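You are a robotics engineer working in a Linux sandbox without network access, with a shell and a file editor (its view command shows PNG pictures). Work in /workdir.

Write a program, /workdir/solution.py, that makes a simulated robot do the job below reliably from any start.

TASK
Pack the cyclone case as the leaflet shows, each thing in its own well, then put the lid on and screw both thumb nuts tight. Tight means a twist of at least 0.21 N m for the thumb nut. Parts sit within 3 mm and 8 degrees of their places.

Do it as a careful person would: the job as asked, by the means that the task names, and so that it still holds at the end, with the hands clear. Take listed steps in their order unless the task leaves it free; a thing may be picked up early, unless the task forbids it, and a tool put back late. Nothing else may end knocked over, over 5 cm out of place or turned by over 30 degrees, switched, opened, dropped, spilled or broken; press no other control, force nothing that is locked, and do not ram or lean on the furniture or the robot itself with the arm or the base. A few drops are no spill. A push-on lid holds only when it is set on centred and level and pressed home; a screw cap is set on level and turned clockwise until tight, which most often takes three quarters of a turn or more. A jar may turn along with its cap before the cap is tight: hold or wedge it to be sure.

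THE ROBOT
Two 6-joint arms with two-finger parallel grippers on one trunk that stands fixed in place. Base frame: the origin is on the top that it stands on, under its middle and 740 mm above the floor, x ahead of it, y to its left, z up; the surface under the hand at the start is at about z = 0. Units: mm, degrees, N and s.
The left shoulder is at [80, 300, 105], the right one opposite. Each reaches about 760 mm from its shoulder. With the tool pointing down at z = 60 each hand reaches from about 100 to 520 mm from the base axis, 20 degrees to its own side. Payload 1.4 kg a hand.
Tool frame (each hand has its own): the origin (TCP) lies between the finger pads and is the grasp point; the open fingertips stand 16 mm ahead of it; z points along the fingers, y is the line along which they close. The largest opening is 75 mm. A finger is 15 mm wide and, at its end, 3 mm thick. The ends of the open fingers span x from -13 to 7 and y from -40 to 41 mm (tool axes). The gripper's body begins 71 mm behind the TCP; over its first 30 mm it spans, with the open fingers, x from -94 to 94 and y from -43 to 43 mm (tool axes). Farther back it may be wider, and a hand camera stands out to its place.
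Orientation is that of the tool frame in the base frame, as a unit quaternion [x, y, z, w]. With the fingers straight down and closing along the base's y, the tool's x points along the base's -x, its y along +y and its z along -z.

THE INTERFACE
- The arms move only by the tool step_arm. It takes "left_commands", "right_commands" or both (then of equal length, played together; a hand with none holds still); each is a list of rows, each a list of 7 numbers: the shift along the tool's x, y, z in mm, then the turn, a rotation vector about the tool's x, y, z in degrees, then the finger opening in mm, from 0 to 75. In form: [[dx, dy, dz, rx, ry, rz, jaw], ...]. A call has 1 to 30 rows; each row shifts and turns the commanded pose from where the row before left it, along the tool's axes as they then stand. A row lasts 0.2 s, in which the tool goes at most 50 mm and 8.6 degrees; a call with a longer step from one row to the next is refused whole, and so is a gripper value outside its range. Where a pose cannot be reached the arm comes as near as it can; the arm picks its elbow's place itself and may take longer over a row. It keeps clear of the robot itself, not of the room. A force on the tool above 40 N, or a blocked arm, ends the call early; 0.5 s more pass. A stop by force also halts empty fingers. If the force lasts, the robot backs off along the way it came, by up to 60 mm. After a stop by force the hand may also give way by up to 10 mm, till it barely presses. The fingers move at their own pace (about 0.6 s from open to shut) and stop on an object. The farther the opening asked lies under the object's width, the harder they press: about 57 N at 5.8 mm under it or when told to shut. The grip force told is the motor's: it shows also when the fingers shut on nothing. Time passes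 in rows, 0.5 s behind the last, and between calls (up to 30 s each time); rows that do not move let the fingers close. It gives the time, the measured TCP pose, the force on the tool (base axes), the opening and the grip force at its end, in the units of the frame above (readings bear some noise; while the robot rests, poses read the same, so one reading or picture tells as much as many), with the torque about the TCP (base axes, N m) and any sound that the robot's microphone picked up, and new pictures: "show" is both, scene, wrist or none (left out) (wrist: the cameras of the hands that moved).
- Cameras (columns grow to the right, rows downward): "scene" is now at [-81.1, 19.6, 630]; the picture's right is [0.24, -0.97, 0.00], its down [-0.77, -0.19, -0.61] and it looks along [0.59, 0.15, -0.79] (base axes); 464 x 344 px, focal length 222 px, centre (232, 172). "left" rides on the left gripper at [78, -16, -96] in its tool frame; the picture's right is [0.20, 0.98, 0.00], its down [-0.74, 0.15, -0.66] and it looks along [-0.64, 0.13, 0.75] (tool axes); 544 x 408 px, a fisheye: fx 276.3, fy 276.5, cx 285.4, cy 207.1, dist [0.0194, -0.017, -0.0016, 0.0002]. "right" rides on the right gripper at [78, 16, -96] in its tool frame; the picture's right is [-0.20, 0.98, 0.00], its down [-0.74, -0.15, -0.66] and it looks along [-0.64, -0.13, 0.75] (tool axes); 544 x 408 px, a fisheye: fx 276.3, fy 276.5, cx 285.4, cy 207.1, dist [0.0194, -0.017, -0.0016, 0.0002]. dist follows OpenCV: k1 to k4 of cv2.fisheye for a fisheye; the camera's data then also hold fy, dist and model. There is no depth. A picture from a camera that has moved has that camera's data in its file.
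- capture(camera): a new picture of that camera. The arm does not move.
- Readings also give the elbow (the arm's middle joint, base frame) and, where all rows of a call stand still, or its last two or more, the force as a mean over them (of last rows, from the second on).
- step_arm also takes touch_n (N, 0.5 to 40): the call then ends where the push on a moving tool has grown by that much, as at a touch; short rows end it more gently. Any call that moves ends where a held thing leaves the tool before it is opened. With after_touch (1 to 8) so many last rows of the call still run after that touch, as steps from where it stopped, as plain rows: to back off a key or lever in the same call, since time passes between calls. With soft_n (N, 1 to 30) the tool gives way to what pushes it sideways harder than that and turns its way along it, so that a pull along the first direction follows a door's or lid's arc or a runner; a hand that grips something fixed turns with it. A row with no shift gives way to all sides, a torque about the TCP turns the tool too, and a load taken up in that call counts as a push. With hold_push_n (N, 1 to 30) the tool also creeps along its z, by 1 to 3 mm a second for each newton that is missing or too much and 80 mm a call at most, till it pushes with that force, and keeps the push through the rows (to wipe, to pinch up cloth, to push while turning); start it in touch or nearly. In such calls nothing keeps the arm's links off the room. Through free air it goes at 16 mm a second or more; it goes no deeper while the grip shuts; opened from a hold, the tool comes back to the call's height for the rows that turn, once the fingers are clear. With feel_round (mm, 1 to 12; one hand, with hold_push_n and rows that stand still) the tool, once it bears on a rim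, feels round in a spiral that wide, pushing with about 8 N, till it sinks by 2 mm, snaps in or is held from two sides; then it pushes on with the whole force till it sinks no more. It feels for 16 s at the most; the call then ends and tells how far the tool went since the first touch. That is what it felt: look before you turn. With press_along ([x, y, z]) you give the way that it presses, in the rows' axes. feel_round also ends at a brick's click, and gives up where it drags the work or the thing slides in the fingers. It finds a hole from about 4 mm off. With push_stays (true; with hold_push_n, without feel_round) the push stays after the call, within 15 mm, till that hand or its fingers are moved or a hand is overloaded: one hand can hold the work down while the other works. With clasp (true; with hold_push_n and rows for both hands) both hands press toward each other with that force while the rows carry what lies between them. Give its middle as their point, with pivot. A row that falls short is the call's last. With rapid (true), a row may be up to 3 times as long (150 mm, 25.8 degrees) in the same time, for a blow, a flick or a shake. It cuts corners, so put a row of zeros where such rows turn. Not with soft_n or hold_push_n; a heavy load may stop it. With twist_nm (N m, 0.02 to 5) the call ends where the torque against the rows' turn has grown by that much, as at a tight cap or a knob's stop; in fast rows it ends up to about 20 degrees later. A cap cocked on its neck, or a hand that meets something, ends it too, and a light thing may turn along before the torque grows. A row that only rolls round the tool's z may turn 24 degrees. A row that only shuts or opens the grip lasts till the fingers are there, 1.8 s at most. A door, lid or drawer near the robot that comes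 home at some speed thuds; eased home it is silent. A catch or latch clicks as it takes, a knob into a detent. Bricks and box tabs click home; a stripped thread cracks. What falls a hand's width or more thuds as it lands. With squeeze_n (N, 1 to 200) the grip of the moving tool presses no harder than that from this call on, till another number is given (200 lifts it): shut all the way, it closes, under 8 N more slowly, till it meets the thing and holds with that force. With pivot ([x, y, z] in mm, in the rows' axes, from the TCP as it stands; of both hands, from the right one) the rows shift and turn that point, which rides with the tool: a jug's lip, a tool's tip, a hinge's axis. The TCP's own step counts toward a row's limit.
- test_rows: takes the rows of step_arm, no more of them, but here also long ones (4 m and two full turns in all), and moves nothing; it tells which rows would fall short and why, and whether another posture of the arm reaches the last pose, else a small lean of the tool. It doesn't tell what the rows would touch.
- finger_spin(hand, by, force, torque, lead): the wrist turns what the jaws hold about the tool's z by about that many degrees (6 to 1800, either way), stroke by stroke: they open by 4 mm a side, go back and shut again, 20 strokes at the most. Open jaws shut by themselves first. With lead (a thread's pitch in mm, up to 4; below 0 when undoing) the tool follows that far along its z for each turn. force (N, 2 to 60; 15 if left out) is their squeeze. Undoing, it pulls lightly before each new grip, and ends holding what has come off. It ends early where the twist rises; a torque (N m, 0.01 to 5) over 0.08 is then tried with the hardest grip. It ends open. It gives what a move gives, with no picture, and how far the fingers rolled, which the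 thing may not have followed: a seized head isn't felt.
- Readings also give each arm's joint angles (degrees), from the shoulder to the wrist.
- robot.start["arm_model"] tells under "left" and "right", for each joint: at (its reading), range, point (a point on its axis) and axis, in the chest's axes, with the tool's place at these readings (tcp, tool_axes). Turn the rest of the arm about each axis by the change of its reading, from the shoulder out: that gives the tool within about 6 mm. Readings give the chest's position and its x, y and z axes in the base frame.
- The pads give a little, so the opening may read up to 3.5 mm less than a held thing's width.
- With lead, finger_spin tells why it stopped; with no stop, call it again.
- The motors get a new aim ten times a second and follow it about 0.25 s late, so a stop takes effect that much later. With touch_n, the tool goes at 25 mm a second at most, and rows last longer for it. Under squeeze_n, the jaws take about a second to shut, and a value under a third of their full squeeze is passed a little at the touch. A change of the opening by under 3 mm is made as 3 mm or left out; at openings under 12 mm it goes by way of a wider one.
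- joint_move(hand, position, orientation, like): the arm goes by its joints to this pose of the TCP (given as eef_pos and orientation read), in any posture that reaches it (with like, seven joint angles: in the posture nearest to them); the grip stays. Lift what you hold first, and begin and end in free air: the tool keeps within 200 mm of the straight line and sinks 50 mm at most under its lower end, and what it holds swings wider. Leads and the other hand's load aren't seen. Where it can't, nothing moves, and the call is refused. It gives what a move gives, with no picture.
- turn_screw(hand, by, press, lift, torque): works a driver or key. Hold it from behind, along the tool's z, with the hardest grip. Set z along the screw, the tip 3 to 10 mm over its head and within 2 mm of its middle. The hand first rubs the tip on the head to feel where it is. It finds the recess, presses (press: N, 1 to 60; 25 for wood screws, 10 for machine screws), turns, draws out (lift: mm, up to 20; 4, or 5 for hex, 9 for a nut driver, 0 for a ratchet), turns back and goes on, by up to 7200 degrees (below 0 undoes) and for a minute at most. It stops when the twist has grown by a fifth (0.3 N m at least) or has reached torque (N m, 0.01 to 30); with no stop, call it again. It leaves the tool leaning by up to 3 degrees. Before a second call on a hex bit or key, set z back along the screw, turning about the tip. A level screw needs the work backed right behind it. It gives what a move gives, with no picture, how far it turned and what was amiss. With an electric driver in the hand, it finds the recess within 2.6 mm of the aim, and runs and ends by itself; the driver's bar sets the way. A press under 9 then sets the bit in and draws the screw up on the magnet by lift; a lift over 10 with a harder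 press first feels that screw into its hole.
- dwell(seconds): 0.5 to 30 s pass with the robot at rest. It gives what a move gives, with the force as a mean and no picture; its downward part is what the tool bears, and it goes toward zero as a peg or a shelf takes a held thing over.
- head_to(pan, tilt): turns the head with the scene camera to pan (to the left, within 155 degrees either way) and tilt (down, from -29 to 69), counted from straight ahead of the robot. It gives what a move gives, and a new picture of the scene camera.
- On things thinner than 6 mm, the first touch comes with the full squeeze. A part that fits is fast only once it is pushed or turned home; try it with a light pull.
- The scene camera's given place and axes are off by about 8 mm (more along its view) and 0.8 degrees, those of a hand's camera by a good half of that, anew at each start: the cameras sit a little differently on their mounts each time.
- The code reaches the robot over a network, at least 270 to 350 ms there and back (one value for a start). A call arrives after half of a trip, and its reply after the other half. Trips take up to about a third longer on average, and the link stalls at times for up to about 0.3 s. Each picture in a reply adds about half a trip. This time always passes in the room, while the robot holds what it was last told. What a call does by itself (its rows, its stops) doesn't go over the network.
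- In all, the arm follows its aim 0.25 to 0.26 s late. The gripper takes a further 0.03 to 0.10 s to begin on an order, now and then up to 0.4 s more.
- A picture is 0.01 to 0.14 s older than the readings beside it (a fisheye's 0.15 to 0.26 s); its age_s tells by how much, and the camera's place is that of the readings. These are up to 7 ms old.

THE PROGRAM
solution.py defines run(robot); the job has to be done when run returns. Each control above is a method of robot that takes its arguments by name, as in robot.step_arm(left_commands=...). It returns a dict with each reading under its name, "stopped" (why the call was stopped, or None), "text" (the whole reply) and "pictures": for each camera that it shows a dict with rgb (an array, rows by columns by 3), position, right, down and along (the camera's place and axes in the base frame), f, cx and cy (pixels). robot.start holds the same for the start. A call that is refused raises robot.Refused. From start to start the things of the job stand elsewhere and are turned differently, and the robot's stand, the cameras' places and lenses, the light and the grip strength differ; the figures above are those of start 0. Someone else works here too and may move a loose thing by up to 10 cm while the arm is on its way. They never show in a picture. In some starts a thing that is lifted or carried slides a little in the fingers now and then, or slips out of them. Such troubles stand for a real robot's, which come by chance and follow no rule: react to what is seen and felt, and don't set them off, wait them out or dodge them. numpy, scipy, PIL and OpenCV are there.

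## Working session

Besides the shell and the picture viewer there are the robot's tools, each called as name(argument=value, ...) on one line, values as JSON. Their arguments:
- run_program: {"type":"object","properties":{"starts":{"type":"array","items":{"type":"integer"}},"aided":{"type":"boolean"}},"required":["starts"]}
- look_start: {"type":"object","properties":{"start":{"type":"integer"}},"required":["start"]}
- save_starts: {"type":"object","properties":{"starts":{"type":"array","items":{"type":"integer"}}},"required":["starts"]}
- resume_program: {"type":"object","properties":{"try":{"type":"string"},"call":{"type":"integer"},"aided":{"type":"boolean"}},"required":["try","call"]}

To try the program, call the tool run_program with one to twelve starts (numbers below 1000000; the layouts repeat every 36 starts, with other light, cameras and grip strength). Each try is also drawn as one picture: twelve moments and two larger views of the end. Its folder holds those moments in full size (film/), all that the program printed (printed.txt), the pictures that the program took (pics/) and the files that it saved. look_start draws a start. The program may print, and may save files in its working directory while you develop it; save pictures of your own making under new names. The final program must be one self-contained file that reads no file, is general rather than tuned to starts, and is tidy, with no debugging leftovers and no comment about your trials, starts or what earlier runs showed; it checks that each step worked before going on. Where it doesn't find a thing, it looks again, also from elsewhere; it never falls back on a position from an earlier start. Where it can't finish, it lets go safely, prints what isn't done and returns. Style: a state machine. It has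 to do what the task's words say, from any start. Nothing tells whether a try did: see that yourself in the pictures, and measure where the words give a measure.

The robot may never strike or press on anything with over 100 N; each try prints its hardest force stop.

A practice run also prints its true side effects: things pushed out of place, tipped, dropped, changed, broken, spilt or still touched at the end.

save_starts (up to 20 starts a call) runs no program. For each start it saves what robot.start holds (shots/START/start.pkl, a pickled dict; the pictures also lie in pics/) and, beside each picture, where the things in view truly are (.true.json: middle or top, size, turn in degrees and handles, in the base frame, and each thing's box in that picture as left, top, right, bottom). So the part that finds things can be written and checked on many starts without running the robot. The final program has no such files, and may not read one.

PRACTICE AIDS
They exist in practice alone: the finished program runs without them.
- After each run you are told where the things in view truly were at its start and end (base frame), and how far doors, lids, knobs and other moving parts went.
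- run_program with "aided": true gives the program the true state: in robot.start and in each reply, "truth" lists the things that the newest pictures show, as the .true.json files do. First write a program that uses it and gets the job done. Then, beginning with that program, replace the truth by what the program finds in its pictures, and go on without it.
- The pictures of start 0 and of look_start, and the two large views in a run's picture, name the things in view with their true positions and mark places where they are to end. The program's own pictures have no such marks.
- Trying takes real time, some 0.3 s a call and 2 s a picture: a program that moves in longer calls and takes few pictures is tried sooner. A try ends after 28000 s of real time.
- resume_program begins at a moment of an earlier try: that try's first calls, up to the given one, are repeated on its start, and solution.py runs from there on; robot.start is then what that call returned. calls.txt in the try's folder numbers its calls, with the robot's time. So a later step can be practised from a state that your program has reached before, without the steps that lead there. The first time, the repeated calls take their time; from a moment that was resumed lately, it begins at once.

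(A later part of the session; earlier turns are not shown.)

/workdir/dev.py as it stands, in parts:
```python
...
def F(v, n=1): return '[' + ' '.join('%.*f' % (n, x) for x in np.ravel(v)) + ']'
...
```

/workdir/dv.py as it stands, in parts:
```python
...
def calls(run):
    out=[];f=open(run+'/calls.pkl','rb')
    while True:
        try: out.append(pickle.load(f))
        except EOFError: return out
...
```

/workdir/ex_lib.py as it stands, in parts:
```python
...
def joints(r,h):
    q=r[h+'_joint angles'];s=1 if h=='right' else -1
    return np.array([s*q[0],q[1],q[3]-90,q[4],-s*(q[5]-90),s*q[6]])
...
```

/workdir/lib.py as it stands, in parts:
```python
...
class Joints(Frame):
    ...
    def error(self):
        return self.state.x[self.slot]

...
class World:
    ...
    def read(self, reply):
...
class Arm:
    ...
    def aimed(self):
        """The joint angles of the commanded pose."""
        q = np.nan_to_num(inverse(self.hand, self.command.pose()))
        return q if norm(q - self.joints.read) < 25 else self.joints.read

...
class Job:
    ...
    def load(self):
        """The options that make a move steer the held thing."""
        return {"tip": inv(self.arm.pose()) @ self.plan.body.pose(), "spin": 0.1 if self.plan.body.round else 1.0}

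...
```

run_program(starts=[31,38,46,47,48,49,50,52,54,55,56,57], aided=true)

```text
start 31: the program ran to its end; ended at 1752 s after 813 calls; force stops 0; side effects: none; picture: runs/035_start31/film.png
truly, at the start (base frame, mm): cyclone case middle [368.0, 85.0, 51.0], turned -135.0 degrees; large battery middle [216.0, -210.0, 31.0], turned -35.0 degrees; large battery middle [213.0, 151.0, 31.0], turned -161.0 degrees; large battery middle [230.0, -18.0, 31.0], turned -135.0 degrees; large battery middle [100.0, -145.0, 31.0], turned -59.0 degrees; tablet tube middle [569.0, 105.0, 33.0], turned 143.0 degrees; antiseptic flask middle [535.0, 67.0, 33.0], turned 132.0 degrees; pocket radio middle [117.0, 31.0, 31.0], turned -41.0 degrees; pocket torch middle [166.0, 46.0, 15.0], turned -45.0 degrees; flat sardine tin middle [589.0, 216.0, 30.0], turned -121.0 degrees; flat sardine tin middle [225.0, -85.0, 30.0], turned -135.0 degrees; storm candle middle [453.0, 227.0, 29.0], turned -132.0 degrees; storm candle middle [436.0, -38.0, 29.0], turned -41.0 degrees; storm candle middle [359.0, 290.0, 29.0], turned -94.0 degrees; storm matchbox middle [165.0, -80.0, 27.0], turned -40.0 degrees; bandage roll middle [146.0, -248.0, 27.0], turned 4.0 degrees
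truly, at the end (base frame, mm): cyclone case middle [370.0, 84.0, 51.0], turned -136.0 degrees; large battery middle [406.0, 19.0, 43.0], turned -171.0 degrees; large battery middle [499.0, 112.0, 43.0], turned -157.0 degrees; large battery middle [469.0, 80.0, 43.0], turned -147.0 degrees; large battery middle [438.0, 49.0, 43.0], turned 6.0 degrees; tablet tube middle [374.0, -11.0, 45.0], turned 10.0 degrees; antiseptic flask middle [344.0, -42.0, 45.0], turned 163.0 degrees; pocket radio middle [427.0, 109.0, 43.0], turned -136.0 degrees; pocket torch middle [346.0, 30.0, 41.0], turned -136.0 degrees; flat sardine tin middle [393.0, 141.0, 42.0], turned -136.0 degrees; flat sardine tin middle [312.0, 63.0, 42.0], turned 44.0 degrees; storm candle middle [330.0, 143.0, 41.0], turned 137.0 degrees; storm candle middle [364.0, 176.0, 41.0], turned 89.0 degrees; storm candle middle [398.0, 210.0, 41.0], turned 101.0 degrees; storm matchbox middle [290.0, 104.0, 39.0], turned 44.0 degrees; bandage roll middle [146.0, -248.0, 27.0], turned 4.0 degrees
The right arm stays where it is: no clear way
Not done: bandage, lid, nut, nut
packed 14 tight dict_values([]) setbacks 38 calls 813

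start 38: the program ran to its end; ended at 1729 s after 741 calls; force stops 0; side effects: none; picture: runs/035_start38/film.png
truly, at the start (base frame, mm): cyclone case middle [368.0, 85.0, 51.0], turned -135.0 degrees; large battery middle [230.0, -293.0, 31.0], turned 99.0 degrees; large battery middle [457.0, -19.0, 31.0], turned -28.0 degrees; large battery middle [186.0, 119.0, 31.0], turned 160.0 degrees; large battery middle [144.0, -164.0, 31.0], turned -14.0 degrees; tablet tube middle [339.0, 264.0, 33.0], turned -139.0 degrees; antiseptic flask middle [688.0, 221.0, 33.0], turned -5.0 degrees; pocket radio middle [114.0, 14.0, 31.0], turned -50.0 degrees; pocket torch middle [155.0, 50.0, 15.0], turned -45.0 degrees; flat sardine tin middle [583.0, 183.0, 30.0], turned -136.0 degrees; flat sardine tin middle [230.0, -74.0, 30.0], turned -135.0 degrees; storm candle middle [528.0, 215.0, 29.0], turned -93.0 degrees; storm candle middle [465.0, 282.0, 29.0], turned -24.0 degrees; storm candle middle [403.0, 336.0, 29.0], turned 147.0 degrees; storm matchbox middle [171.0, -45.0, 27.0], turned -127.0 degrees; bandage roll middle [287.0, -89.0, 27.0], turned 44.0 degrees
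truly, at the end (base frame, mm): cyclone case middle [367.0, 85.0, 51.0], turned -135.0 degrees; orange lid middle [366.0, 85.0, 77.0], turned -135.0 degrees; thumb nut middle [453.0, 171.0, 99.0], turned -92.0 degrees; thumb nut middle [281.0, -1.0, 99.0], turned -168.0 degrees
The case is packed and closed.
packed 18 tight dict_values([np.int64(2280), np.int64(2240)]) setbacks 0 calls 741

start 46: the program ran to its end; ended at 1640 s after 651 calls; force stops 0; side effects: none; picture: runs/035_start46/film.png
truly, at the start (base frame, mm): cyclone case middle [403.0, 120.0, 51.0], turned -135.0 degrees; large battery middle [265.0, -136.0, 31.0], turned -128.0 degrees; large battery middle [184.0, -26.0, 31.0], turned -130.0 degrees; large battery middle [265.0, 18.0, 31.0], turned -135.0 degrees; large battery middle [382.0, -88.0, 31.0], turned 43.0 degrees; tablet tube middle [237.0, 178.0, 33.0], turned -32.0 degrees; antiseptic flask middle [708.0, 226.0, 33.0], turned 43.0 degrees; pocket radio middle [173.0, 53.0, 31.0], turned -45.0 degrees; pocket torch middle [202.0, 81.0, 15.0], turned -45.0 degrees; flat sardine tin middle [610.0, 245.0, 30.0], turned 120.0 degrees; flat sardine tin middle [265.0, -39.0, 30.0], turned -135.0 degrees; storm candle middle [507.0, 33.0, 29.0], turned -60.0 degrees; storm candle middle [678.0, 350.0, 29.0], turned -137.0 degrees; storm candle middle [349.0, 290.0, 29.0], turned -141.0 degrees; storm matchbox middle [244.0, -18.0, 27.0], turned -135.0 degrees; bandage roll middle [318.0, -77.0, 27.0], turned 52.0 degrees
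truly, at the end (base frame, mm): cyclone case middle [403.0, 120.0, 51.0], turned -135.0 degrees; orange lid middle [403.0, 120.0, 77.0], turned -134.0 degrees; thumb nut middle [489.0, 207.0, 99.0], turned 110.0 degrees; thumb nut middle [317.0, 34.0, 99.0], turned -3.0 degrees
The case is packed and closed.
packed 18 tight dict_values([np.int64(2280), np.int64(2250)]) setbacks 0 calls 651

start 47: the program ran to its end; ended at 2167 s after 911 calls; force stops 0; side effects: none; picture: runs/035_start47/film.png
truly, at the start (base frame, mm): cyclone case middle [350.0, 20.0, 51.0], turned -90.0 degrees; large battery middle [286.0, -318.0, 31.0], turned 29.0 degrees; large battery middle [305.0, -190.0, 31.0], turned -90.0 degrees; large battery middle [438.0, -294.0, 31.0], turned 98.0 degrees; large battery middle [433.0, -361.0, 31.0], turned -152.0 degrees; tablet tube middle [491.0, 235.0, 33.0], turned -111.0 degrees; antiseptic flask middle [490.0, 122.0, 33.0], turned -170.0 degrees; pocket radio middle [217.0, -216.0, 31.0], turned -12.0 degrees; pocket torch middle [196.0, -97.0, 15.0], turned 116.0 degrees; flat sardine tin middle [494.0, 31.0, 30.0], turned 90.0 degrees; flat sardine tin middle [373.0, -210.0, 30.0], turned -90.0 degrees; storm candle middle [523.0, 285.0, 29.0], turned 11.0 degrees; storm candle middle [208.0, 87.0, 29.0], turned 107.0 degrees; storm candle middle [242.0, 227.0, 29.0], turned -167.0 degrees; storm matchbox middle [335.0, -190.0, 27.0], turned -90.0 degrees; bandage roll middle [425.0, -150.0, 27.0], turned 90.0 degrees
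truly, at the end (base frame, mm): cyclone case middle [350.0, 20.0, 51.0], turned -90.0 degrees; orange lid middle [350.0, 19.0, 77.0], turned -90.0 degrees; thumb nut middle [350.0, -102.0, 99.0], turned 102.0 degrees; thumb nut middle [350.0, 142.0, 99.0], turned 5.0 degrees
The case is packed and closed.
packed 18 tight dict_values([np.int64(2280), np.int64(2280)]) setbacks 4 calls 911

start 48: the program ran to its end; ended at 1693 s after 714 calls; force stops 0; side effects: none; picture: runs/035_start48/film.png
truly, at the start (base frame, mm): cyclone case middle [403.0, 120.0, 51.0], turned -135.0 degrees; large battery middle [106.0, -49.0, 31.0], turned 140.0 degrees; large battery middle [227.0, 167.0, 31.0], turned -171.0 degrees; large battery middle [319.0, -80.0, 31.0], turned 41.0 degrees; large battery middle [404.0, -71.0, 31.0], turned 127.0 degrees; tablet tube middle [391.0, 307.0, 33.0], turned -48.0 degrees; antiseptic flask middle [618.0, 163.0, 33.0], turned 49.0 degrees; pocket radio middle [147.0, 62.0, 31.0], turned -37.0 degrees; pocket torch middle [202.0, 81.0, 15.0], turned -45.0 degrees; flat sardine tin middle [672.0, 223.0, 30.0], turned 126.0 degrees; flat sardine tin middle [241.0, -44.0, 30.0], turned -155.0 degrees; storm candle middle [755.0, 230.0, 29.0], turned -30.0 degrees; storm candle middle [351.0, 277.0, 29.0], turned 126.0 degrees; storm candle middle [469.0, 324.0, 29.0], turned -30.0 degrees; storm matchbox middle [355.0, -126.0, 27.0], turned -123.0 degrees; bandage roll middle [153.0, -113.0, 27.0], turned -97.0 degrees
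truly, at the end (base frame, mm): cyclone case middle [403.0, 120.0, 51.0], turned -135.0 degrees; orange lid middle [403.0, 120.0, 77.0], turned -135.0 degrees; thumb nut middle [317.0, 34.0, 99.0], turned -154.0 degrees; thumb nut middle [489.0, 206.0, 99.0], turned -155.0 degrees
The case is packed and closed.
packed 18 tight dict_values([np.int64(2280), np.int64(2240)]) setbacks 1 calls 714

start 49: the program ran to its end; ended at 1786 s after 754 calls; force stops 0; side effects: none; picture: runs/035_start49/film.png
truly, at the start (base frame, mm): cyclone case middle [403.0, 120.0, 51.0], turned -135.0 degrees; large battery middle [411.0, -68.0, 31.0], turned 35.0 degrees; large battery middle [252.0, -229.0, 31.0], turned -55.0 degrees; large battery middle [265.0, 18.0, 31.0], turned -135.0 degrees; large battery middle [280.0, -172.0, 31.0], turned 165.0 degrees; tablet tube middle [621.0, 137.0, 33.0], turned 101.0 degrees; antiseptic flask middle [500.0, 278.0, 33.0], turned 47.0 degrees; pocket radio middle [160.0, 7.0, 31.0], turned -32.0 degrees; pocket torch middle [174.0, 75.0, 15.0], turned -49.0 degrees; flat sardine tin middle [613.0, 219.0, 30.0], turned -132.0 degrees; flat sardine tin middle [265.0, -79.0, 30.0], turned -151.0 degrees; storm candle middle [654.0, 183.0, 29.0], turned -14.0 degrees; storm candle middle [390.0, 314.0, 29.0], turned -125.0 degrees; storm candle middle [720.0, 266.0, 29.0], turned 11.0 degrees; storm matchbox middle [229.0, -44.0, 27.0], turned -132.0 degrees; bandage roll middle [215.0, 140.0, 27.0], turned -71.0 degrees
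truly, at the end (base frame, mm): cyclone case middle [403.0, 120.0, 51.0], turned -135.0 degrees; orange lid middle [403.0, 121.0, 77.0], turned -135.0 degrees; thumb nut middle [489.0, 207.0, 99.0], turned -8.0 degrees; thumb nut middle [317.0, 34.0, 99.0], turned -28.0 degrees
The case is packed and closed.
packed 18 tight dict_values([np.int64(2280), np.int64(2210)]) setbacks 1 calls 754

start 50: the program ran to its end; ended at 1740 s after 721 calls; force stops 0; side effects: none; picture: runs/035_start50/film.png
truly, at the start (base frame, mm): cyclone case middle [403.0, 120.0, 51.0], turned -135.0 degrees; large battery middle [285.0, -138.0, 31.0], turned 41.0 degrees; large battery middle [193.0, -27.0, 31.0], turned -147.0 degrees; large battery middle [254.0, 14.0, 31.0], turned -140.0 degrees; large battery middle [123.0, -121.0, 31.0], turned -160.0 degrees; tablet tube middle [715.0, 220.0, 33.0], turned -63.0 degrees; antiseptic flask middle [654.0, 187.0, 33.0], turned 14.0 degrees; pocket radio middle [173.0, 53.0, 31.0], turned -45.0 degrees; pocket torch middle [202.0, 81.0, 15.0], turned -45.0 degrees; flat sardine tin middle [605.0, 216.0, 30.0], turned -135.0 degrees; flat sardine tin middle [264.0, -45.0, 30.0], turned -136.0 degrees; storm candle middle [351.0, 271.0, 29.0], turned 149.0 degrees; storm candle middle [439.0, 342.0, 29.0], turned -112.0 degrees; storm candle middle [489.0, 286.0, 29.0], turned -117.0 degrees; storm matchbox middle [217.0, 146.0, 27.0], turned 28.0 degrees; bandage roll middle [336.0, -53.0, 27.0], turned 45.0 degrees
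truly, at the end (base frame, mm): cyclone case middle [403.0, 121.0, 51.0], turned -135.0 degrees; orange lid middle [402.0, 121.0, 77.0], turned -135.0 degrees; thumb nut middle [316.0, 34.0, 99.0], turned 130.0 degrees; thumb nut middle [489.0, 207.0, 99.0], turned -72.0 degrees
The case is packed and closed.
packed 18 tight dict_values([np.int64(2280), np.int64(2240)]) setbacks 1 calls 721

start 52: the program ran to its end; ended at 1755 s after 744 calls; force stops 0; side effects: none; picture: runs/035_start52/film.png
truly, at the start (base frame, mm): cyclone case middle [403.0, 120.0, 51.0], turned -135.0 degrees; large battery middle [167.0, -232.0, 31.0], turned 31.0 degrees; large battery middle [247.0, 11.0, 31.0], turned -52.0 degrees; large battery middle [488.0, 14.0, 31.0], turned -105.0 degrees; large battery middle [185.0, -117.0, 31.0], turned -142.0 degrees; tablet tube middle [338.0, 276.0, 33.0], turned 153.0 degrees; antiseptic flask middle [506.0, 244.0, 33.0], turned -45.0 degrees; pocket radio middle [168.0, 1.0, 31.0], turned -27.0 degrees; pocket torch middle [165.0, 94.0, 15.0], turned -51.0 degrees; flat sardine tin middle [613.0, 218.0, 30.0], turned 40.0 degrees; flat sardine tin middle [263.0, -51.0, 30.0], turned -134.0 degrees; storm candle middle [477.0, 272.0, 29.0], turned -135.0 degrees; storm candle middle [723.0, 210.0, 29.0], turned 81.0 degrees; storm candle middle [397.0, 335.0, 29.0], turned -121.0 degrees; storm matchbox middle [242.0, 173.0, 27.0], turned 15.0 degrees; bandage roll middle [336.0, -53.0, 27.0], turned 45.0 degrees
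truly, at the end (base frame, mm): cyclone case middle [403.0, 120.0, 51.0], turned -135.0 degrees; orange lid middle [402.0, 121.0, 76.0], turned -135.0 degrees; thumb nut middle [316.0, 34.0, 99.0], turned 19.0 degrees; thumb nut middle [489.0, 207.0, 99.0], turned 41.0 degrees
The case is packed and closed.
packed 18 tight dict_values([np.int64(2280), np.int64(2250)]) setbacks 4 calls 744

start 54: the program ran to its end; ended at 1627 s after 708 calls; force stops 0; side effects: none; picture: runs/035_start54/film.png
truly, at the start (base frame, mm): cyclone case middle [403.0, 120.0, 51.0], turned -135.0 degrees; large battery middle [314.0, -136.0, 31.0], turned 80.0 degrees; large battery middle [223.0, 4.0, 31.0], turned -135.0 degrees; large battery middle [265.0, 18.0, 31.0], turned -135.0 degrees; large battery middle [221.0, -118.0, 31.0], turned -39.0 degrees; tablet tube middle [744.0, 275.0, 33.0], turned -92.0 degrees; antiseptic flask middle [552.0, 76.0, 33.0], turned -88.0 degrees; pocket radio middle [151.0, -3.0, 31.0], turned -65.0 degrees; pocket torch middle [163.0, 84.0, 15.0], turned -53.0 degrees; flat sardine tin middle [602.0, 208.0, 30.0], turned -76.0 degrees; flat sardine tin middle [265.0, -39.0, 30.0], turned -135.0 degrees; storm candle middle [716.0, 208.0, 29.0], turned 15.0 degrees; storm candle middle [231.0, 149.0, 29.0], turned -33.0 degrees; storm candle middle [358.0, 289.0, 29.0], turned 162.0 degrees; storm matchbox middle [122.0, -155.0, 27.0], turned 64.0 degrees; bandage roll middle [345.0, -77.0, 27.0], turned 51.0 degrees
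truly, at the end (base frame, mm): cyclone case middle [403.0, 120.0, 51.0], turned -135.0 degrees; orange lid middle [404.0, 120.0, 77.0], turned -135.0 degrees; thumb nut middle [317.0, 34.0, 99.0], turned 123.0 degrees; thumb nut middle [489.0, 207.0, 99.0], turned 36.0 degrees
The case is packed and closed.
packed 18 tight dict_values([np.int64(2280), np.int64(2240)]) setbacks 1 calls 708

start 55: the program ran to its end; ended at 1771 s after 777 calls; force stops 0; side effects: none; picture: runs/035_start55/film.png
truly, at the start (base frame, mm): cyclone case middle [403.0, 120.0, 51.0], turned -135.0 degrees; large battery middle [278.0, -85.0, 31.0], turned 136.0 degrees; large battery middle [223.0, 4.0, 31.0], turned -135.0 degrees; large battery middle [546.0, 65.0, 31.0], turned 127.0 degrees; large battery middle [388.0, -92.0, 31.0], turned 126.0 degrees; tablet tube middle [559.0, 214.0, 33.0], turned -104.0 degrees; antiseptic flask middle [376.0, 284.0, 33.0], turned 20.0 degrees; pocket radio middle [146.0, 44.0, 31.0], turned -32.0 degrees; pocket torch middle [192.0, 85.0, 15.0], turned -43.0 degrees; flat sardine tin middle [641.0, 191.0, 30.0], turned -135.0 degrees; flat sardine tin middle [265.0, -39.0, 30.0], turned -135.0 degrees; storm candle middle [425.0, -49.0, 29.0], turned 158.0 degrees; storm candle middle [523.0, 275.0, 29.0], turned -6.0 degrees; storm candle middle [476.0, 322.0, 29.0], turned 142.0 degrees; storm matchbox middle [247.0, 187.0, 27.0], turned 65.0 degrees; bandage roll middle [343.0, -64.0, 27.0], turned 45.0 degrees
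truly, at the end (base frame, mm): cyclone case middle [403.0, 120.0, 51.0], turned -135.0 degrees; orange lid middle [403.0, 119.0, 77.0], turned -135.0 degrees; thumb nut middle [317.0, 34.0, 99.0], turned -27.0 degrees; thumb nut middle [489.0, 206.0, 99.0], turned -99.0 degrees
The case is packed and closed.
packed 18 tight dict_values([np.int64(2470), np.int64(2240)]) setbacks 2 calls 777

start 56: the program ran to its end; ended at 1794 s after 754 calls; force stops 0; side effects: none; picture: runs/035_start56/film.png
truly, at the start (base frame, mm): cyclone case middle [434.0, 95.0, 51.0], turned -136.0 degrees; large battery middle [235.0, -202.0, 31.0], turned 140.0 degrees; large battery middle [223.0, 4.0, 31.0], turned -135.0 degrees; large battery middle [265.0, 18.0, 31.0], turned -135.0 degrees; large battery middle [167.0, -79.0, 31.0], turned -123.0 degrees; tablet tube middle [653.0, 165.0, 33.0], turned 170.0 degrees; antiseptic flask middle [588.0, 204.0, 33.0], turned -147.0 degrees; pocket radio middle [142.0, 61.0, 31.0], turned -39.0 degrees; pocket torch middle [242.0, 139.0, 15.0], turned -115.0 degrees; flat sardine tin middle [734.0, 261.0, 30.0], turned 81.0 degrees; flat sardine tin middle [246.0, -80.0, 30.0], turned -130.0 degrees; storm candle middle [364.0, 273.0, 29.0], turned 179.0 degrees; storm candle middle [535.0, 259.0, 29.0], turned 129.0 degrees; storm candle middle [457.0, 320.0, 29.0], turned -129.0 degrees; storm matchbox middle [336.0, -61.0, 27.0], turned 51.0 degrees; bandage roll middle [362.0, -97.0, 27.0], turned 133.0 degrees
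truly, at the end (base frame, mm): cyclone case middle [434.0, 95.0, 51.0], turned -135.0 degrees; orange lid middle [435.0, 95.0, 77.0], turned -135.0 degrees; thumb nut middle [521.0, 181.0, 99.0], turned 81.0 degrees; thumb nut middle [347.0, 10.0, 99.0], turned -86.0 degrees
The case is packed and closed.
packed 18 tight dict_values([np.int64(2280), np.int64(2240)]) setbacks 0 calls 754

start 57: the program ran to its end; ended at 1502 s after 660 calls; force stops 0; side effects: none; picture: runs/035_start57/film.png
truly, at the start (base frame, mm): cyclone case middle [350.0, 220.0, 51.0], turned -90.0 degrees; large battery middle [200.0, 102.0, 31.0], turned 106.0 degrees; large battery middle [309.0, -40.0, 31.0], turned -96.0 degrees; large battery middle [369.0, 35.0, 31.0], turned -83.0 degrees; large battery middle [355.0, -208.0, 31.0], turned 13.0 degrees; tablet tube middle [484.0, 80.0, 33.0], turned 101.0 degrees; antiseptic flask middle [366.0, 415.0, 33.0], turned 7.0 degrees; pocket radio middle [204.0, -21.0, 31.0], turned 14.0 degrees; pocket torch middle [228.0, 43.0, 15.0], turned 2.0 degrees; flat sardine tin middle [457.0, 504.0, 30.0], turned 60.0 degrees; flat sardine tin middle [465.0, -78.0, 30.0], turned -154.0 degrees; storm candle middle [297.0, 413.0, 29.0], turned -97.0 degrees; storm candle middle [210.0, 403.0, 29.0], turned -90.0 degrees; storm candle middle [193.0, 314.0, 29.0], turned 117.0 degrees; storm matchbox middle [428.0, -198.0, 27.0], turned -17.0 degrees; bandage roll middle [425.0, 50.0, 27.0], turned 90.0 degrees
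truly, at the end (base frame, mm): cyclone case middle [350.0, 220.0, 51.0], turned -90.0 degrees; orange lid middle [350.0, 219.0, 77.0], turned -90.0 degrees; thumb nut middle [350.0, 98.0, 99.0], turned -167.0 degrees; thumb nut middle [350.0, 342.0, 99.0], turned -131.0 degrees
The case is packed and closed.
packed 18 tight dict_values([np.int64(2280), np.int64(2280)]) setbacks 3 calls 660
```

```bash
cd /workdir; grep -E "SETBACK|choose > appr" runs/035_start31/log.txt | cut -c1-170 | head -90
```

```text
[23 77] choose > approach battery left cost 5 lean 0 open 55 at [194 152 29] -> (-112, 71) cpu 7
[50 135] choose > approach battery right cost 6 lean 0 open 55 at [211 -210 29] -> (20, 71) cpu 4
[73 192] choose > approach battery left cost 6 lean 0 open 55 at [216 -16 29] -> (-68, 71) cpu 3
[140 333] SETBACK fit Setback("the battery doesn't go into its seat")
[162 376] choose > approach battery right cost 9 lean 20 open 55 at [90 -149 30] -> (-24, 71) cpu 1
[185 432] choose > approach tube left cost 9 lean 25 open 46 at [551 116 33] -> (63, 71) cpu 2
[197 465] SETBACK carry Setback('out of reach')
[218 512] choose > approach flask left cost 9 lean 25 open 39 at [520 75 32] -> (107, 71) cpu 1
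[270 611] choose > approach radio left cost 5 lean 0 open 50 at [102 29 32] -> (-58, 21) cpu 3
[333 733] choose > approach torch left cost 9 lean 0 open 39 at [151 45 15] -> (56, 21) cpu 1
[353 773] choose > approach tin left cost 5 lean 0 open 46 at [212 -85 30] -> (56.0, -25) cpu 3
[376 820] choose > approach tin left cost 12 lean 10 open 46 at [568 224 30] -> (-56.0, -25) cpu 1
[381 835] choose > approach tin left cost 12 lean 20 open 65 at [600 221 30] -> (-56.0, -25) cpu 1
[383 838] choose > approach tin left cost 12 lean 20 open 65 at [593 224 30] -> (-56.0, -25) cpu 1
[392 858] SETBACK lift Setback('stopped in row 4 (left hand): the held thing left the tool; the commanded pose is now the measured one')
[397 865] choose > approach tin left cost 105 lean 0 open 75 at [541 232 12] -> table[115 74 12] cpu 3
[409 901] SETBACK approach Setback("the hand didn't get to the tin")
[413 906] choose > approach tin left cost 128 lean 0 open 75 at [542 227 12] -> table[115 74 12] cpu 2
[419 924] SETBACK approach Setback('out of reach')
[423 928] choose > approach tin left cost 116 lean 15 open 74 at [543 227 12] -> table[115 74 12] cpu 2
[424 933] SETBACK approach Setback('out of reach')
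[428 937] choose > approach tin left cost 136 lean 15 open 74 at [543 227 12] -> table[115 74 12] cpu 3
[429 942] SETBACK approach Setback('out of reach')
[433 946] choose > approach tin left cost 147 lean 15 open 75 at [543 227 12] -> table[115 126 12] cpu 2
[434 951] SETBACK approach Setback('out of reach')
[438 955] choose > approach tin left cost 156 lean 15 open 74 at [543 227 12] -> table[115 74 12] cpu 3
[439 959] SETBACK approach Setback('out of reach')
[443 964] choose > approach tin left cost 156 lean 0 open 75 at [543 227 12] -> table[115 74 12] cpu 2
[444 968] SETBACK approach Setback('out of reach')
[448 972] choose > approach tin left cost 180 lean 15 open 74 at [543 227 12] -> table[115 74 12] cpu 2
[449 977] SETBACK approach Setback('out of reach')
[453 981] choose > approach tin left cost 168 lean 30 open 75 at [543 227 12] -> table[115 74 12] cpu 2
[455 990] choose > approach tin left cost 174 lean 15 open 75 at [543 227 12] -> table[115 126 12] cpu 2
[457 1001] choose > approach tin left cost 171 lean 30 open 75 at [544 227 12] -> table[115 74 12] cpu 2
[459 1011] choose > approach tin left cost 173 lean 0 open 75 at [544 227 12] -> table[115 126 12] cpu 2
[461 1021] choose > approach tin left cost 181 lean 15 open 75 at [543 226 12] -> table[115 74 12] cpu 3
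[467 1039] SETBACK approach Setback('out of reach')
[471 1043] choose > approach tin left cost 175 lean 30 open 75 at [543 226 12] -> table[146 85 12] cpu 3
[481 1068] SETBACK lift Setback('stopped in row 4 (left hand): the held thing left the tool; the commanded pose is now the measured one')
[487 1078] choose > approach tin left cost 150 lean 45 open 75 at [563 239 12] -> table[85 126 51] cpu 2
[509 1123] SETBACK release Setback('out of reach')
[512 1126] choose > approach tin left cost 103 lean 30 open 46 at [113 81 51] -> table[100 100 0] cpu 2
[513 1130] SETBACK approach Setback('out of reach')
[516 1134] choose > approach tin left cost 120 lean 15 open 46 at [113 81 51] -> table[70 100 51] cpu 3
[518 1142] choose > approach tin left cost 121 lean 40 open 46 at [113 81 51] -> table[100 100 0] cpu 3
[535 1178] choose > approach tin left cost 76 lean 15 open 46 at [110 99 30] -> (-56.0, -25) cpu 2
[559 1231] choose > approach candle left cost 5 lean 0 open 52 at [337 293 28] -> (-107, -71) cpu 5
[579 1278] choose > approach candle left cost 5 lean 0 open 52 at [433 232 28] -> (-13, -71) cpu 3
[600 1320] choose > approach candle left cost 8 lean 20 open 52 at [423 -34 28] -> (-60, -71) cpu 2
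[630 1378] choose > approach matchbox left cost 5 lean 0 open 38 at [152 -83 27] -> (43, -71) cpu 1
[695 1502] SETBACK fit Setback("the matchbox doesn't go into its seat")
[753 1610] SETBACK fit Setback("the matchbox doesn't go into its seat")
[763 1626] choose > approach matchbox right cost 20 lean 25 open 38 at [124 -107 27] -> (43, -71) cpu 1
[791 1694] SETBACK choose Setback('no clear way')
[794 1703] SETBACK choose Setback('no clear way')
[797 1711] SETBACK choose Setback('no clear way')
[800 1719] SETBACK choose Setback('no clear way')
[803 1727] SETBACK choose Setback('no clear way')
[806 1734] SETBACK choose Setback('no clear way')
[809 1742] SETBACK choose Setback('no clear way')
```

View /workdir/runs/035_start31/film.png

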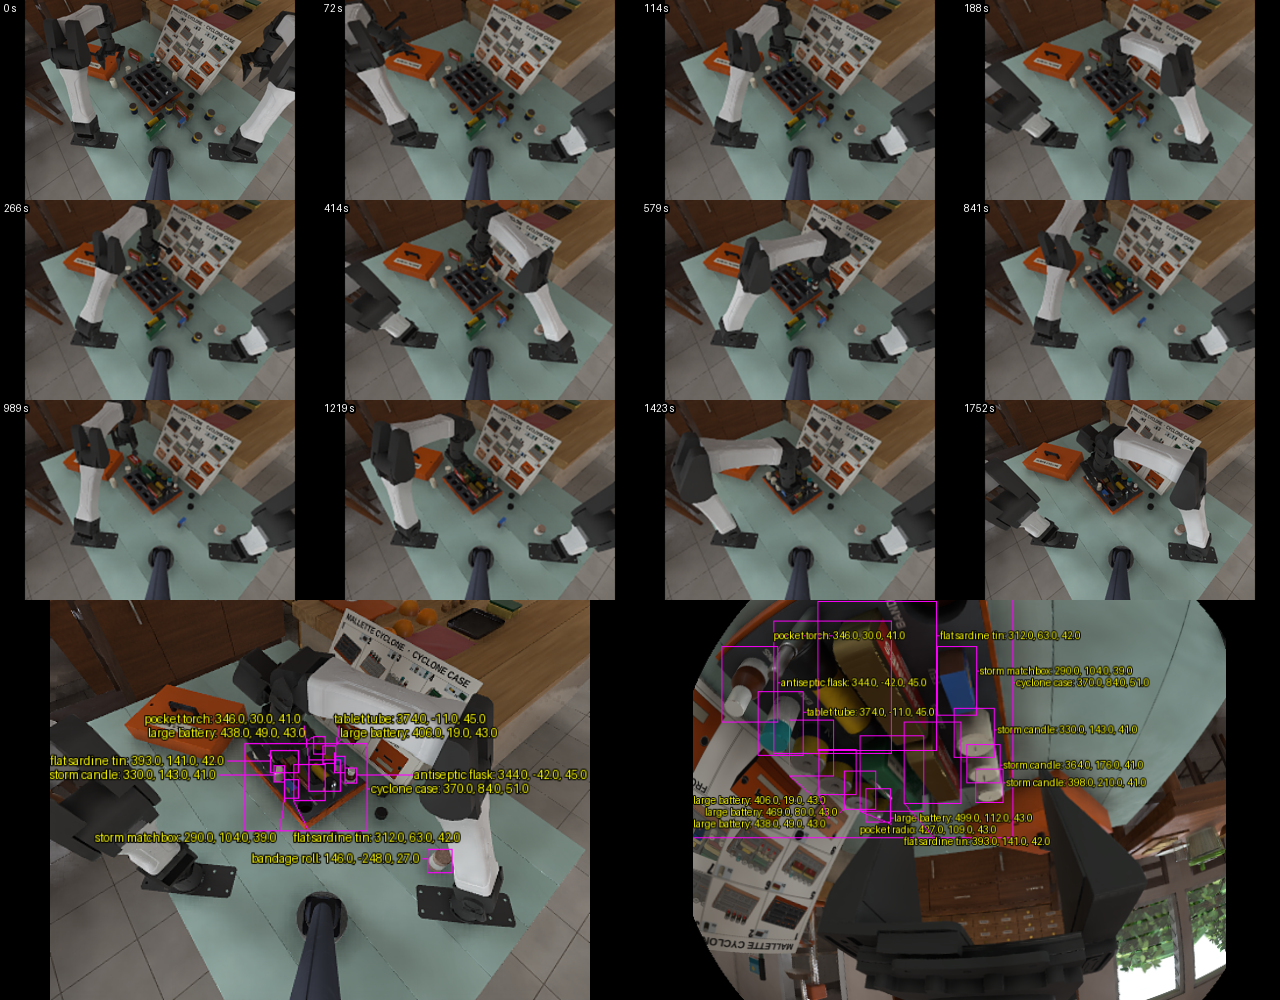

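```bash
cd /workdir; cat > t.py <<'E'
import sys;sys.argv=['x'];exec(open('rp.py').read())
C=dv.calls('runs/035_start31')
for i,(n,k,r) in enumerate(C):
    if 'reach' in r['text'] or 'meet' in r['text'] or r.get('stopped'):
        h='left' if 'left_commands' in k else 'right'
        print(i,h,len(k[h+'_commands']),[l for l in r['text'].split('\n') if 'reach' in l or 'meet' in l or 'stopped' in l][0][:230],np.round(r[h+'_joint angles']))
E
python t.py | cut -c1-330; tail -22 runs/035_start31/log.txt | cut -c1-150
```

```text
197 left 9 left hand out of reach, approached as far as the arm can: row 1 (row 1: the arm can't take that pose from this posture; short by 30.0 mm and 7.0 degrees) [ 24.  56.   0.  14.  79. 100.  21.]
392 left 4 stopped in row 4 (left hand): the held thing left the tool; the commanded pose is now the measured one [  11.   42.    0.   44.   72.   84. -109.]
393 left 1 stopped in row 1 (left hand): the held thing left the tool; the commanded pose is now the measured one [  11.   42.    0.   44.   72.   84. -109.]
418 left 4 left hand out of reach, approached as far as the arm can: row 4 (row 4: joint 4 at its end (1 is at the shoulder); short by 17.0 mm and 1.0 degrees) [  11.   46.    0.   46.   78.   91. -110.]
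419 left 3 left hand out of reach, approached as far as the arm can: row 1 (row 1: joint 4 at its end (1 is at the shoulder); short by 9.0 mm and 2.0 degrees) [  11.   45.    0.   49.   79.   90. -110.]
421 left 2 left hand out of reach, approached as far as the arm can: row 1 (row 1: joint 4 at its end (1 is at the shoulder); short by 23.0 mm and 6.0 degrees) [  11.   44.    0.   50.   79.   90. -110.]
424 left 27 left hand out of reach, approached as far as the arm can: row 1 (row 1: joint 4 at its end (1 is at the shoulder); short by 6.0 mm and 2.0 degrees) [  11.   43.    0.   53.   79.   90. -108.]
426 left 2 left hand out of reach, approached as far as the arm can: row 1 (row 1: joint 4 at its end (1 is at the shoulder); short by 19.0 mm and 5.0 degrees) [  11.   43.    0.   54.   80.   90. -108.]
429 left 27 left hand out of reach, approached as far as the arm can: row 2 (row 2: joint 4 at its end (1 is at the shoulder); short by 13.0 mm and 5.0 degrees) [  11.   41.    0.   58.   80.   91. -105.]
431 left 3 left hand out of reach, approached as far as the arm can: row 1 (row 1: joint 4 at its end (1 is at the shoulder); short by 21.0 mm and 6.0 degrees) [  11.   40.    0.   59.   80.   91. -105.]
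434 left 29 left hand out of reach, approached as far as the arm can: row 1 (row 1: joint 4 at its end (1 is at the shoulder); short by 35.0 mm and 0.0 degrees) [  11.   38.    0.   60.   81.   91. -105.]
436 left 2 left hand out of reach, approached as far as the arm can: row 1 (row 1: joint 4 at its end (1 is at the shoulder); short by 19.0 mm and 5.0 degrees) [  11.   37.    0.   62.   81.   91. -105.]
439 left 26 left hand out of reach, approached as far as the arm can: row 1 (row 1: joint 4 at its end (1 is at the shoulder); short by 5.0 mm and 2.0 degrees) [  11.   37.    0.   64.   81.   92. -104.]
441 left 2 left hand out of reach, approached as far as the arm can: row 1 (row 1: joint 4 at its end (1 is at the shoulder); short by 19.0 mm and 4.0 degrees) [  11.   37.    0.   64.   81.   92. -103.]
444 left 30 left hand out of reach, approached as far as the arm can: row 1 (row 1: joint 4 at its end (1 is at the shoulder); short by 13.0 mm and 0.0 degrees) [  11.   33.    0.   65.   82.   91. -103.]
446 left 1 left hand out of reach, approached as far as the arm can: row 1 (row 1: joint 4 at its end (1 is at the shoulder); short by 17.0 mm and 5.0 degrees) [  12.   32.    0.   66.   82.   92. -103.]
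449 left 26 left hand out of reach, approached as far as the arm can: row 1 (row 1: joint 4 at its end (1 is at the shoulder); short by 6.0 mm and 2.0 degrees) [  12.   32.    0.   68.   82.   92. -102.]
451 left 1 left hand out of reach, approached as far as the arm can: row 1 (row 1: joint 4 at its end (1 is at the shoulder); short by 14.0 mm and 3.0 degrees) [  12.   31.    0.   69.   82.   92. -102.]
466 left 4 left hand out of reach, approached as far as the arm can: row 4 (row 4: joint 4 at its end (1 is at the shoulder); short by 9.0 mm and 0.0 degrees) [  6.  50.   0.  37.  76. 104.  64.]
467 left 2 left hand out of reach, approached as far as the arm can: row 1 (row 1: joint 4 at its end (1 is at the shoulder); short by 14.0 mm and 4.0 degrees) [  6.  49.   0.  39.  77. 104.  64.]
469 left 2 left hand out of reach, approached as far as the arm can: row 1 (row 1: joint 4 at its end (1 is at the shoulder); short by 8.0 mm and 3.0 degrees) [  6.  48.   0.  41.  77. 104.  64.]
481 left 4 stopped in row 4 (left hand): the held thing left the tool; the commanded pose is now the measured one [ 10.  40.   0.  54.  58. 109.  34.]
508 left 4 left hand out of reach, approached as far as the arm can: row 4 (row 4: joint 4 at its end (1 is at the shoulder); short by 5.0 mm and 0.0 degrees) [ 36.  -9.   0. 118.  82.  48.  58.]
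509 left 1 left hand out of reach, approached as far as the arm can: row 1 (row 1: joint 4 at its end (1 is at the shoulder); short by 9.0 mm and 4.0 degrees) [ 36.  -9.   0. 118.  82.  48.  59.]
513 left 15 left hand out of reach, approached as far as the arm can: row 1 (row 1: joint 4 at its end (1 is at the shoulder); short by 4.0 mm and 4.0 degrees) [ 37.  -9.   0. 118.  82.  48.  59.]
[797 1711] SETBACK choose Setback('no clear way')
[797 1711] choose > recover  cpu 5
[800 1719]    look 
[800 1719] recover > choose  cpu 0
[800 1719] SETBACK choose Setback('no clear way')
[800 1719] choose > recover  cpu 4
[803 1727]    look 
[803 1727] recover > choose  cpu 0
[803 1727] SETBACK choose Setback('no clear way')
[803 1727] choose > recover  cpu 4
[806 1734]    look 
[806 1734] recover > choose  cpu 0
[806 1734] SETBACK choose Setback('no clear way')
[806 1734] choose > recover  cpu 4
[809 1742]    look 
[809 1742] recover > choose  cpu 0
[809 1742] SETBACK choose Setback('no clear way')
[809 1742] choose > recover  cpu 4
[812 1750]    look 
[812 1750] recover > choose  cpu 0
[812 1750] choose > finish  cpu 0
[813 1751] finish > None  cpu 3
```

```bash
cd /workdir; sed -n 100,162p src/a_geom.py; ls runs/035_start31/ck_03[89]* runs/035_start31/ck_04[0-3]*; cat > t.py <<'E'
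import sys;sys.argv=['x'];exec(open('rp.py').read())
for f in sorted(glob.glob('runs/035_start31/ck_0*'))[::8]:
    j=load(f,None);a=j.arms['left']
    print(f[-20:],'err',F(j.world.joints['left'].error()),F(j.world.joints['right'].error()),'read',F(a.joints.read,0),'lag',F(a.aimed()-a.joints.read))
E
python t.py | cut -c1-220
```

```text
# Joints: yaw, shoulder, elbow, wrist pitch, wrist yaw, roll; all zero with the forearm level.

BASE = {"left": np.array([60.0, 300.0, 105.0]), "right": np.array([60.0, -300.0, 105.0])}
SHOULDER, UPPER, FORE, WRIST = 20.0, 264.0, (245.0, 60.0), 74.0
TOOL = turn(1, 90) @ shift(44.0, 0, 166.35)
LOW = np.array([-108.0, -60.0, -70.0, -88.0, -88.0, -118.0])
HIGH = np.array([108.0, 118.0, 85.0, 88.0, 88.0, 118.0])
PARK = {"left": np.array([70.0, -20, 5, 80, 0, 0]), "right": np.array([-70.0, -20, 5, 80, 0, 0])}


def joints_of(reply, hand):
    q, s = reply[hand + "_joint angles"], 1 if hand == "right" else -1
    return np.array([s * q[0], q[1], q[3] - 90, q[4], s * (90 - q[5]), s * q[6]])


def tool_of(reply, hand):
    T = shift(*reply[hand + "_eef_pos"])
    T[:3, :3] = Rotation.from_quat(reply[hand + "_orientation"]).as_matrix()
    return T


def links(hand, q):
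    """Frames of upper arm, forearm, wrist and tool."""
    upper = shift(*BASE[hand]) @ turn(2, q[..., 0]) @ shift(SHOULDER) @ turn(1, q[..., 1])
    fore = upper @ shift(z=UPPER) @ turn(1, q[..., 2])
    wrist = fore @ shift(FORE[0], 0, FORE[1]) @ turn(1, q[..., 3])
    return upper, fore, wrist, wrist @ shift(WRIST) @ turn(2, q[..., 4]) @ turn(0, q[..., 5]) @ TOOL


def forward(hand, q):
    return links(hand, q)[3]


def inverse(hand, T):
    """Joint angles for the tool pose(s) T, elbow up; NaN where the arm is too short."""
    flange = shift(*-BASE[hand]) @ T @ inv(TOOL)
    yaw = heading(place(flange))
    flange = turn(2, -yaw) @ flange
    side = np.degrees(np.arcsin(np.clip(flange[..., 1, 0], -1, 1)))
    pitch = np.degrees(np.arctan2(-flange[..., 2, 0], flange[..., 0, 0]))
    rest = turn(2, -side) @ turn(1, -pitch) @ flange
    roll = np.degrees(np.arctan2(rest[..., 2, 1], rest[..., 1, 1]))
    out = flange[..., 0, 3] - WRIST * np.cos(np.radians(pitch)) - SHOULDER
    up = flange[..., 2, 3] + WRIST * np.sin(np.radians(pitch))
    fore = np.hypot(*FORE)
    cos = (out ** 2 + up ** 2 - UPPER ** 2 - fore ** 2) / (2 * UPPER * fore)
    bend = np.arccos(np.where(abs(cos) <= 1, cos, np.nan))
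    shoulder = np.degrees(np.arctan2(out, up) - np.arctan2(fore * np.sin(bend), UPPER + fore * np.cos(bend)))
    elbow = np.degrees(bend - np.arctan2(*FORE))
    return np.stack([yaw, shoulder, elbow, pitch - shoulder - elbow, side, roll], -1)


def slopes(hand, q, tip=EYE):
    """The pose of a frame that rides on the tool, and its twist for a degree of each joint."""
    poses = forward(hand, q + np.vstack([np.zeros(6), np.eye(6) * 0.01])) @ tip
    return poses[0], untwist(inv(poses[0]) @ poses[1:]).T / 0.01


def slack(q):
    """Degrees left to the nearest joint limit."""
    return np.nan_to_num(np.minimum(q - LOW, HIGH - q), nan=-99.0).min(-1)


runs/035_start31/ck_0381_approach.pkl
runs/035_start31/ck_0381_choose.pkl
runs/035_start31/ck_0383_approach.pkl
runs/035_start31/ck_0383_choose.pkl
runs/035_start31/ck_0392_recover.pkl
runs/035_start31/ck_0395_choose.pkl
runs/035_start31/ck_0397_approach.pkl
runs/035_start31/ck_0397_choose.pkl
runs/035_start31/ck_0409_recover.pkl
runs/035_start31/ck_0413_approach.pkl
runs/035_start31/ck_0413_choose.pkl
runs/035_start31/ck_0419_recover.pkl
runs/035_start31/ck_0423_approach.pkl
runs/035_start31/ck_0423_choose.pkl
runs/035_start31/ck_0424_recover.pkl
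runs/035_start31/ck_0428_approach.pkl
runs/035_start31/ck_0428_choose.pkl
runs/035_start31/ck_0429_recover.pkl
runs/035_start31/ck_0433_approach.pkl
runs/035_start31/ck_0433_choose.pkl
runs/035_start31/ck_0434_recover.pkl
runs/035_start31/ck_0438_approach.pkl
runs/035_start31/ck_0438_choose.pkl
runs/035_start31/ck_0439_recover.pkl
k_0000_calibrate.pkl err [0.0 0.0 0.0 0.0 0.0 0.0] [0.0 0.0 0.0 0.0 0.0 0.0] read [-1 25 -11 77 -0 -1] lag [-0.0 0.0 -0.0 0.0 0.0 -0.1]
1/ck_0050_choose.pkl err [1.7 0.2 1.2 5.2 -0.3 -0.7] [1.6 1.2 -0.8 2.4 -1.2 -3.3] read [-19 42 -48 79 -0 -93] lag [0.1 -1.5 -0.9 9.3 -0.3 -0.3]
/ck_0140_recover.pkl err [1.6 0.3 1.0 5.3 -0.3 -0.6] [1.7 0.9 -0.5 2.4 -1.8 -2.8] read [-24 44 -40 80 -0 -71] lag [-0.3 1.7 0.0 8.3 0.6 0.8]
/ck_0182_release.pkl err [1.4 0.3 1.1 5.3 -0.3 -0.6] [1.8 0.4 0.4 2.2 -1.9 -2.5] read [68 -22 4 78 0 1] lag [0.6 -0.8 1.7 -1.2 -0.1 -0.2]
1/ck_0213_choose.pkl err [1.3 0.8 0.4 5.7 -0.3 -0.6] [1.6 0.3 0.4 2.2 -1.9 -2.6] read [-44 37 -45 80 -23 92] lag [-0.2 -1.7 -0.8 6.1 0.2 -0.5]
31/ck_0280_carry.pkl err [1.3 0.6 0.7 5.6 -0.3 -0.6] [1.6 0.3 0.5 2.2 -1.9 -2.6] read [-77 8 -0 77 0 -36] lag [-0.3 -0.4 -1.1 1.1 0.5 -0.2]
ck_0353_approach.pkl err [1.3 0.6 0.7 5.6 -0.3 -0.6] [1.6 0.3 0.5 2.2 -1.9 -2.6] read [-52 26 -18 78 -0 84] lag [-0.1 -0.1 -1.5 1.1 0.3 -0.2]
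1/ck_0381_choose.pkl err [1.2 0.8 0.5 5.7 -0.3 -0.7] [1.6 0.3 0.5 2.2 -1.9 -2.6] read [-18 48 -52 77 11 104] lag [-0.3 -1.3 0.1 10.4 -0.3 -0.3]
ck_0413_approach.pkl err [1.2 0.8 0.3 5.8 -0.3 -0.6] [1.5 0.3 0.5 2.2 -1.9 -2.6] read [-8 55 -59 70 -0 -58] lag [0.1 -0.4 -3.7 17.5 -0.3 -0.2]
/ck_0429_recover.pkl err [1.2 0.9 0.3 5.8 -0.3 -0.6] [1.5 0.3 0.5 2.2 -1.9 -2.6] read [-11 41 -32 80 1 105] lag [-0.0 -0.1 0.1 -0.1 0.0 0.1]
1/ck_0443_choose.pkl err [1.2 0.9 0.3 5.8 -0.3 -0.6] [1.5 0.3 0.5 2.2 -1.9 -2.6] read [-11 37 -26 81 1 103] lag [0.0 0.0 -0.0 0.0 -0.0 0.0]
1/ck_0455_choose.pkl err [1.2 0.9 0.3 5.8 -0.3 -0.7] [1.5 0.3 0.5 2.2 -1.9 -2.6] read [-10 39 -33 64 19 -34] lag [0.1 0.0 1.1 -0.9 0.3 -0.2]
ck_0471_approach.pkl err [1.2 0.9 0.3 5.7 -0.3 -0.7] [1.5 0.3 0.5 2.2 -1.9 -2.6] read [-7 48 -49 77 14 -64] lag [0.0 -0.1 0.1 -0.1 0.0 0.0]
/ck_0506_release.pkl err [1.2 0.9 0.3 5.7 -0.3 -0.7] [1.5 0.3 0.5 2.2 -1.9 -2.7] read [-36 -3 43 65 -41 -59] lag [-0.2 1.1 0.9 -2.2 0.0 0.1]
1/ck_0518_choose.pkl err [1.2 0.8 0.4 5.6 -0.3 -0.7] [1.5 0.3 0.5 2.2 -1.9 -2.7] read [-78 -14 17 69 1 -19] lag [-0.3 -1.0 0.1 -1.6 0.1 0.2]
/ck_0556_release.pkl err [1.2 0.7 0.5 5.6 -0.4 -0.8] [1.5 0.2 0.5 2.3 -1.9 -2.7] read [-28 16 7 56 16 -72] lag [-0.2 0.7 -0.1 -0.8 -0.3 -0.1]
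31/ck_0589_carry.pkl err [1.2 0.7 0.5 5.6 -0.4 -0.8] [1.5 0.2 0.5 2.3 -1.9 -2.7] read [-6 31 -31 81 2 -50] lag [-0.1 1.1 -0.6 5.6 -0.3 -0.0]
ck_0630_approach.pkl err [1.2 0.8 0.5 5.6 -0.4 -0.8] [1.5 0.2 0.5 2.3 -1.9 -2.7] read [-26 11 -6 82 20 -92] lag [0.1 0.8 -0.4 0.1 -0.1 -0.1]
31/ck_0756_carry.pkl err [1.2 0.8 0.5 5.6 -0.4 -0.8] [1.5 0.2 0.5 2.3 -1.9 -2.7] read [-35 3 6 73 0 -80] lag [-0.1 0.1 -0.8 0.4 -0.1 -0.0]
1/ck_0791_choose.pkl err [1.2 0.7 0.5 5.6 -0.4 -0.8] [1.6 0.2 0.7 2.3 -1.9 -2.6] read [71 -21 4 73 -1 2] lag [-1.3 -0.3 0.3 -0.5 1.1 -0.7]
1/ck_0803_choose.pkl err [1.2 0.7 0.5 5.6 -0.4 -0.8] [1.6 0.2 0.8 2.2 -1.9 -2.7] read [71 -21 4 73 -1 2] lag [-1.3 -0.3 0.3 -0.5 1.2 -0.7]
```

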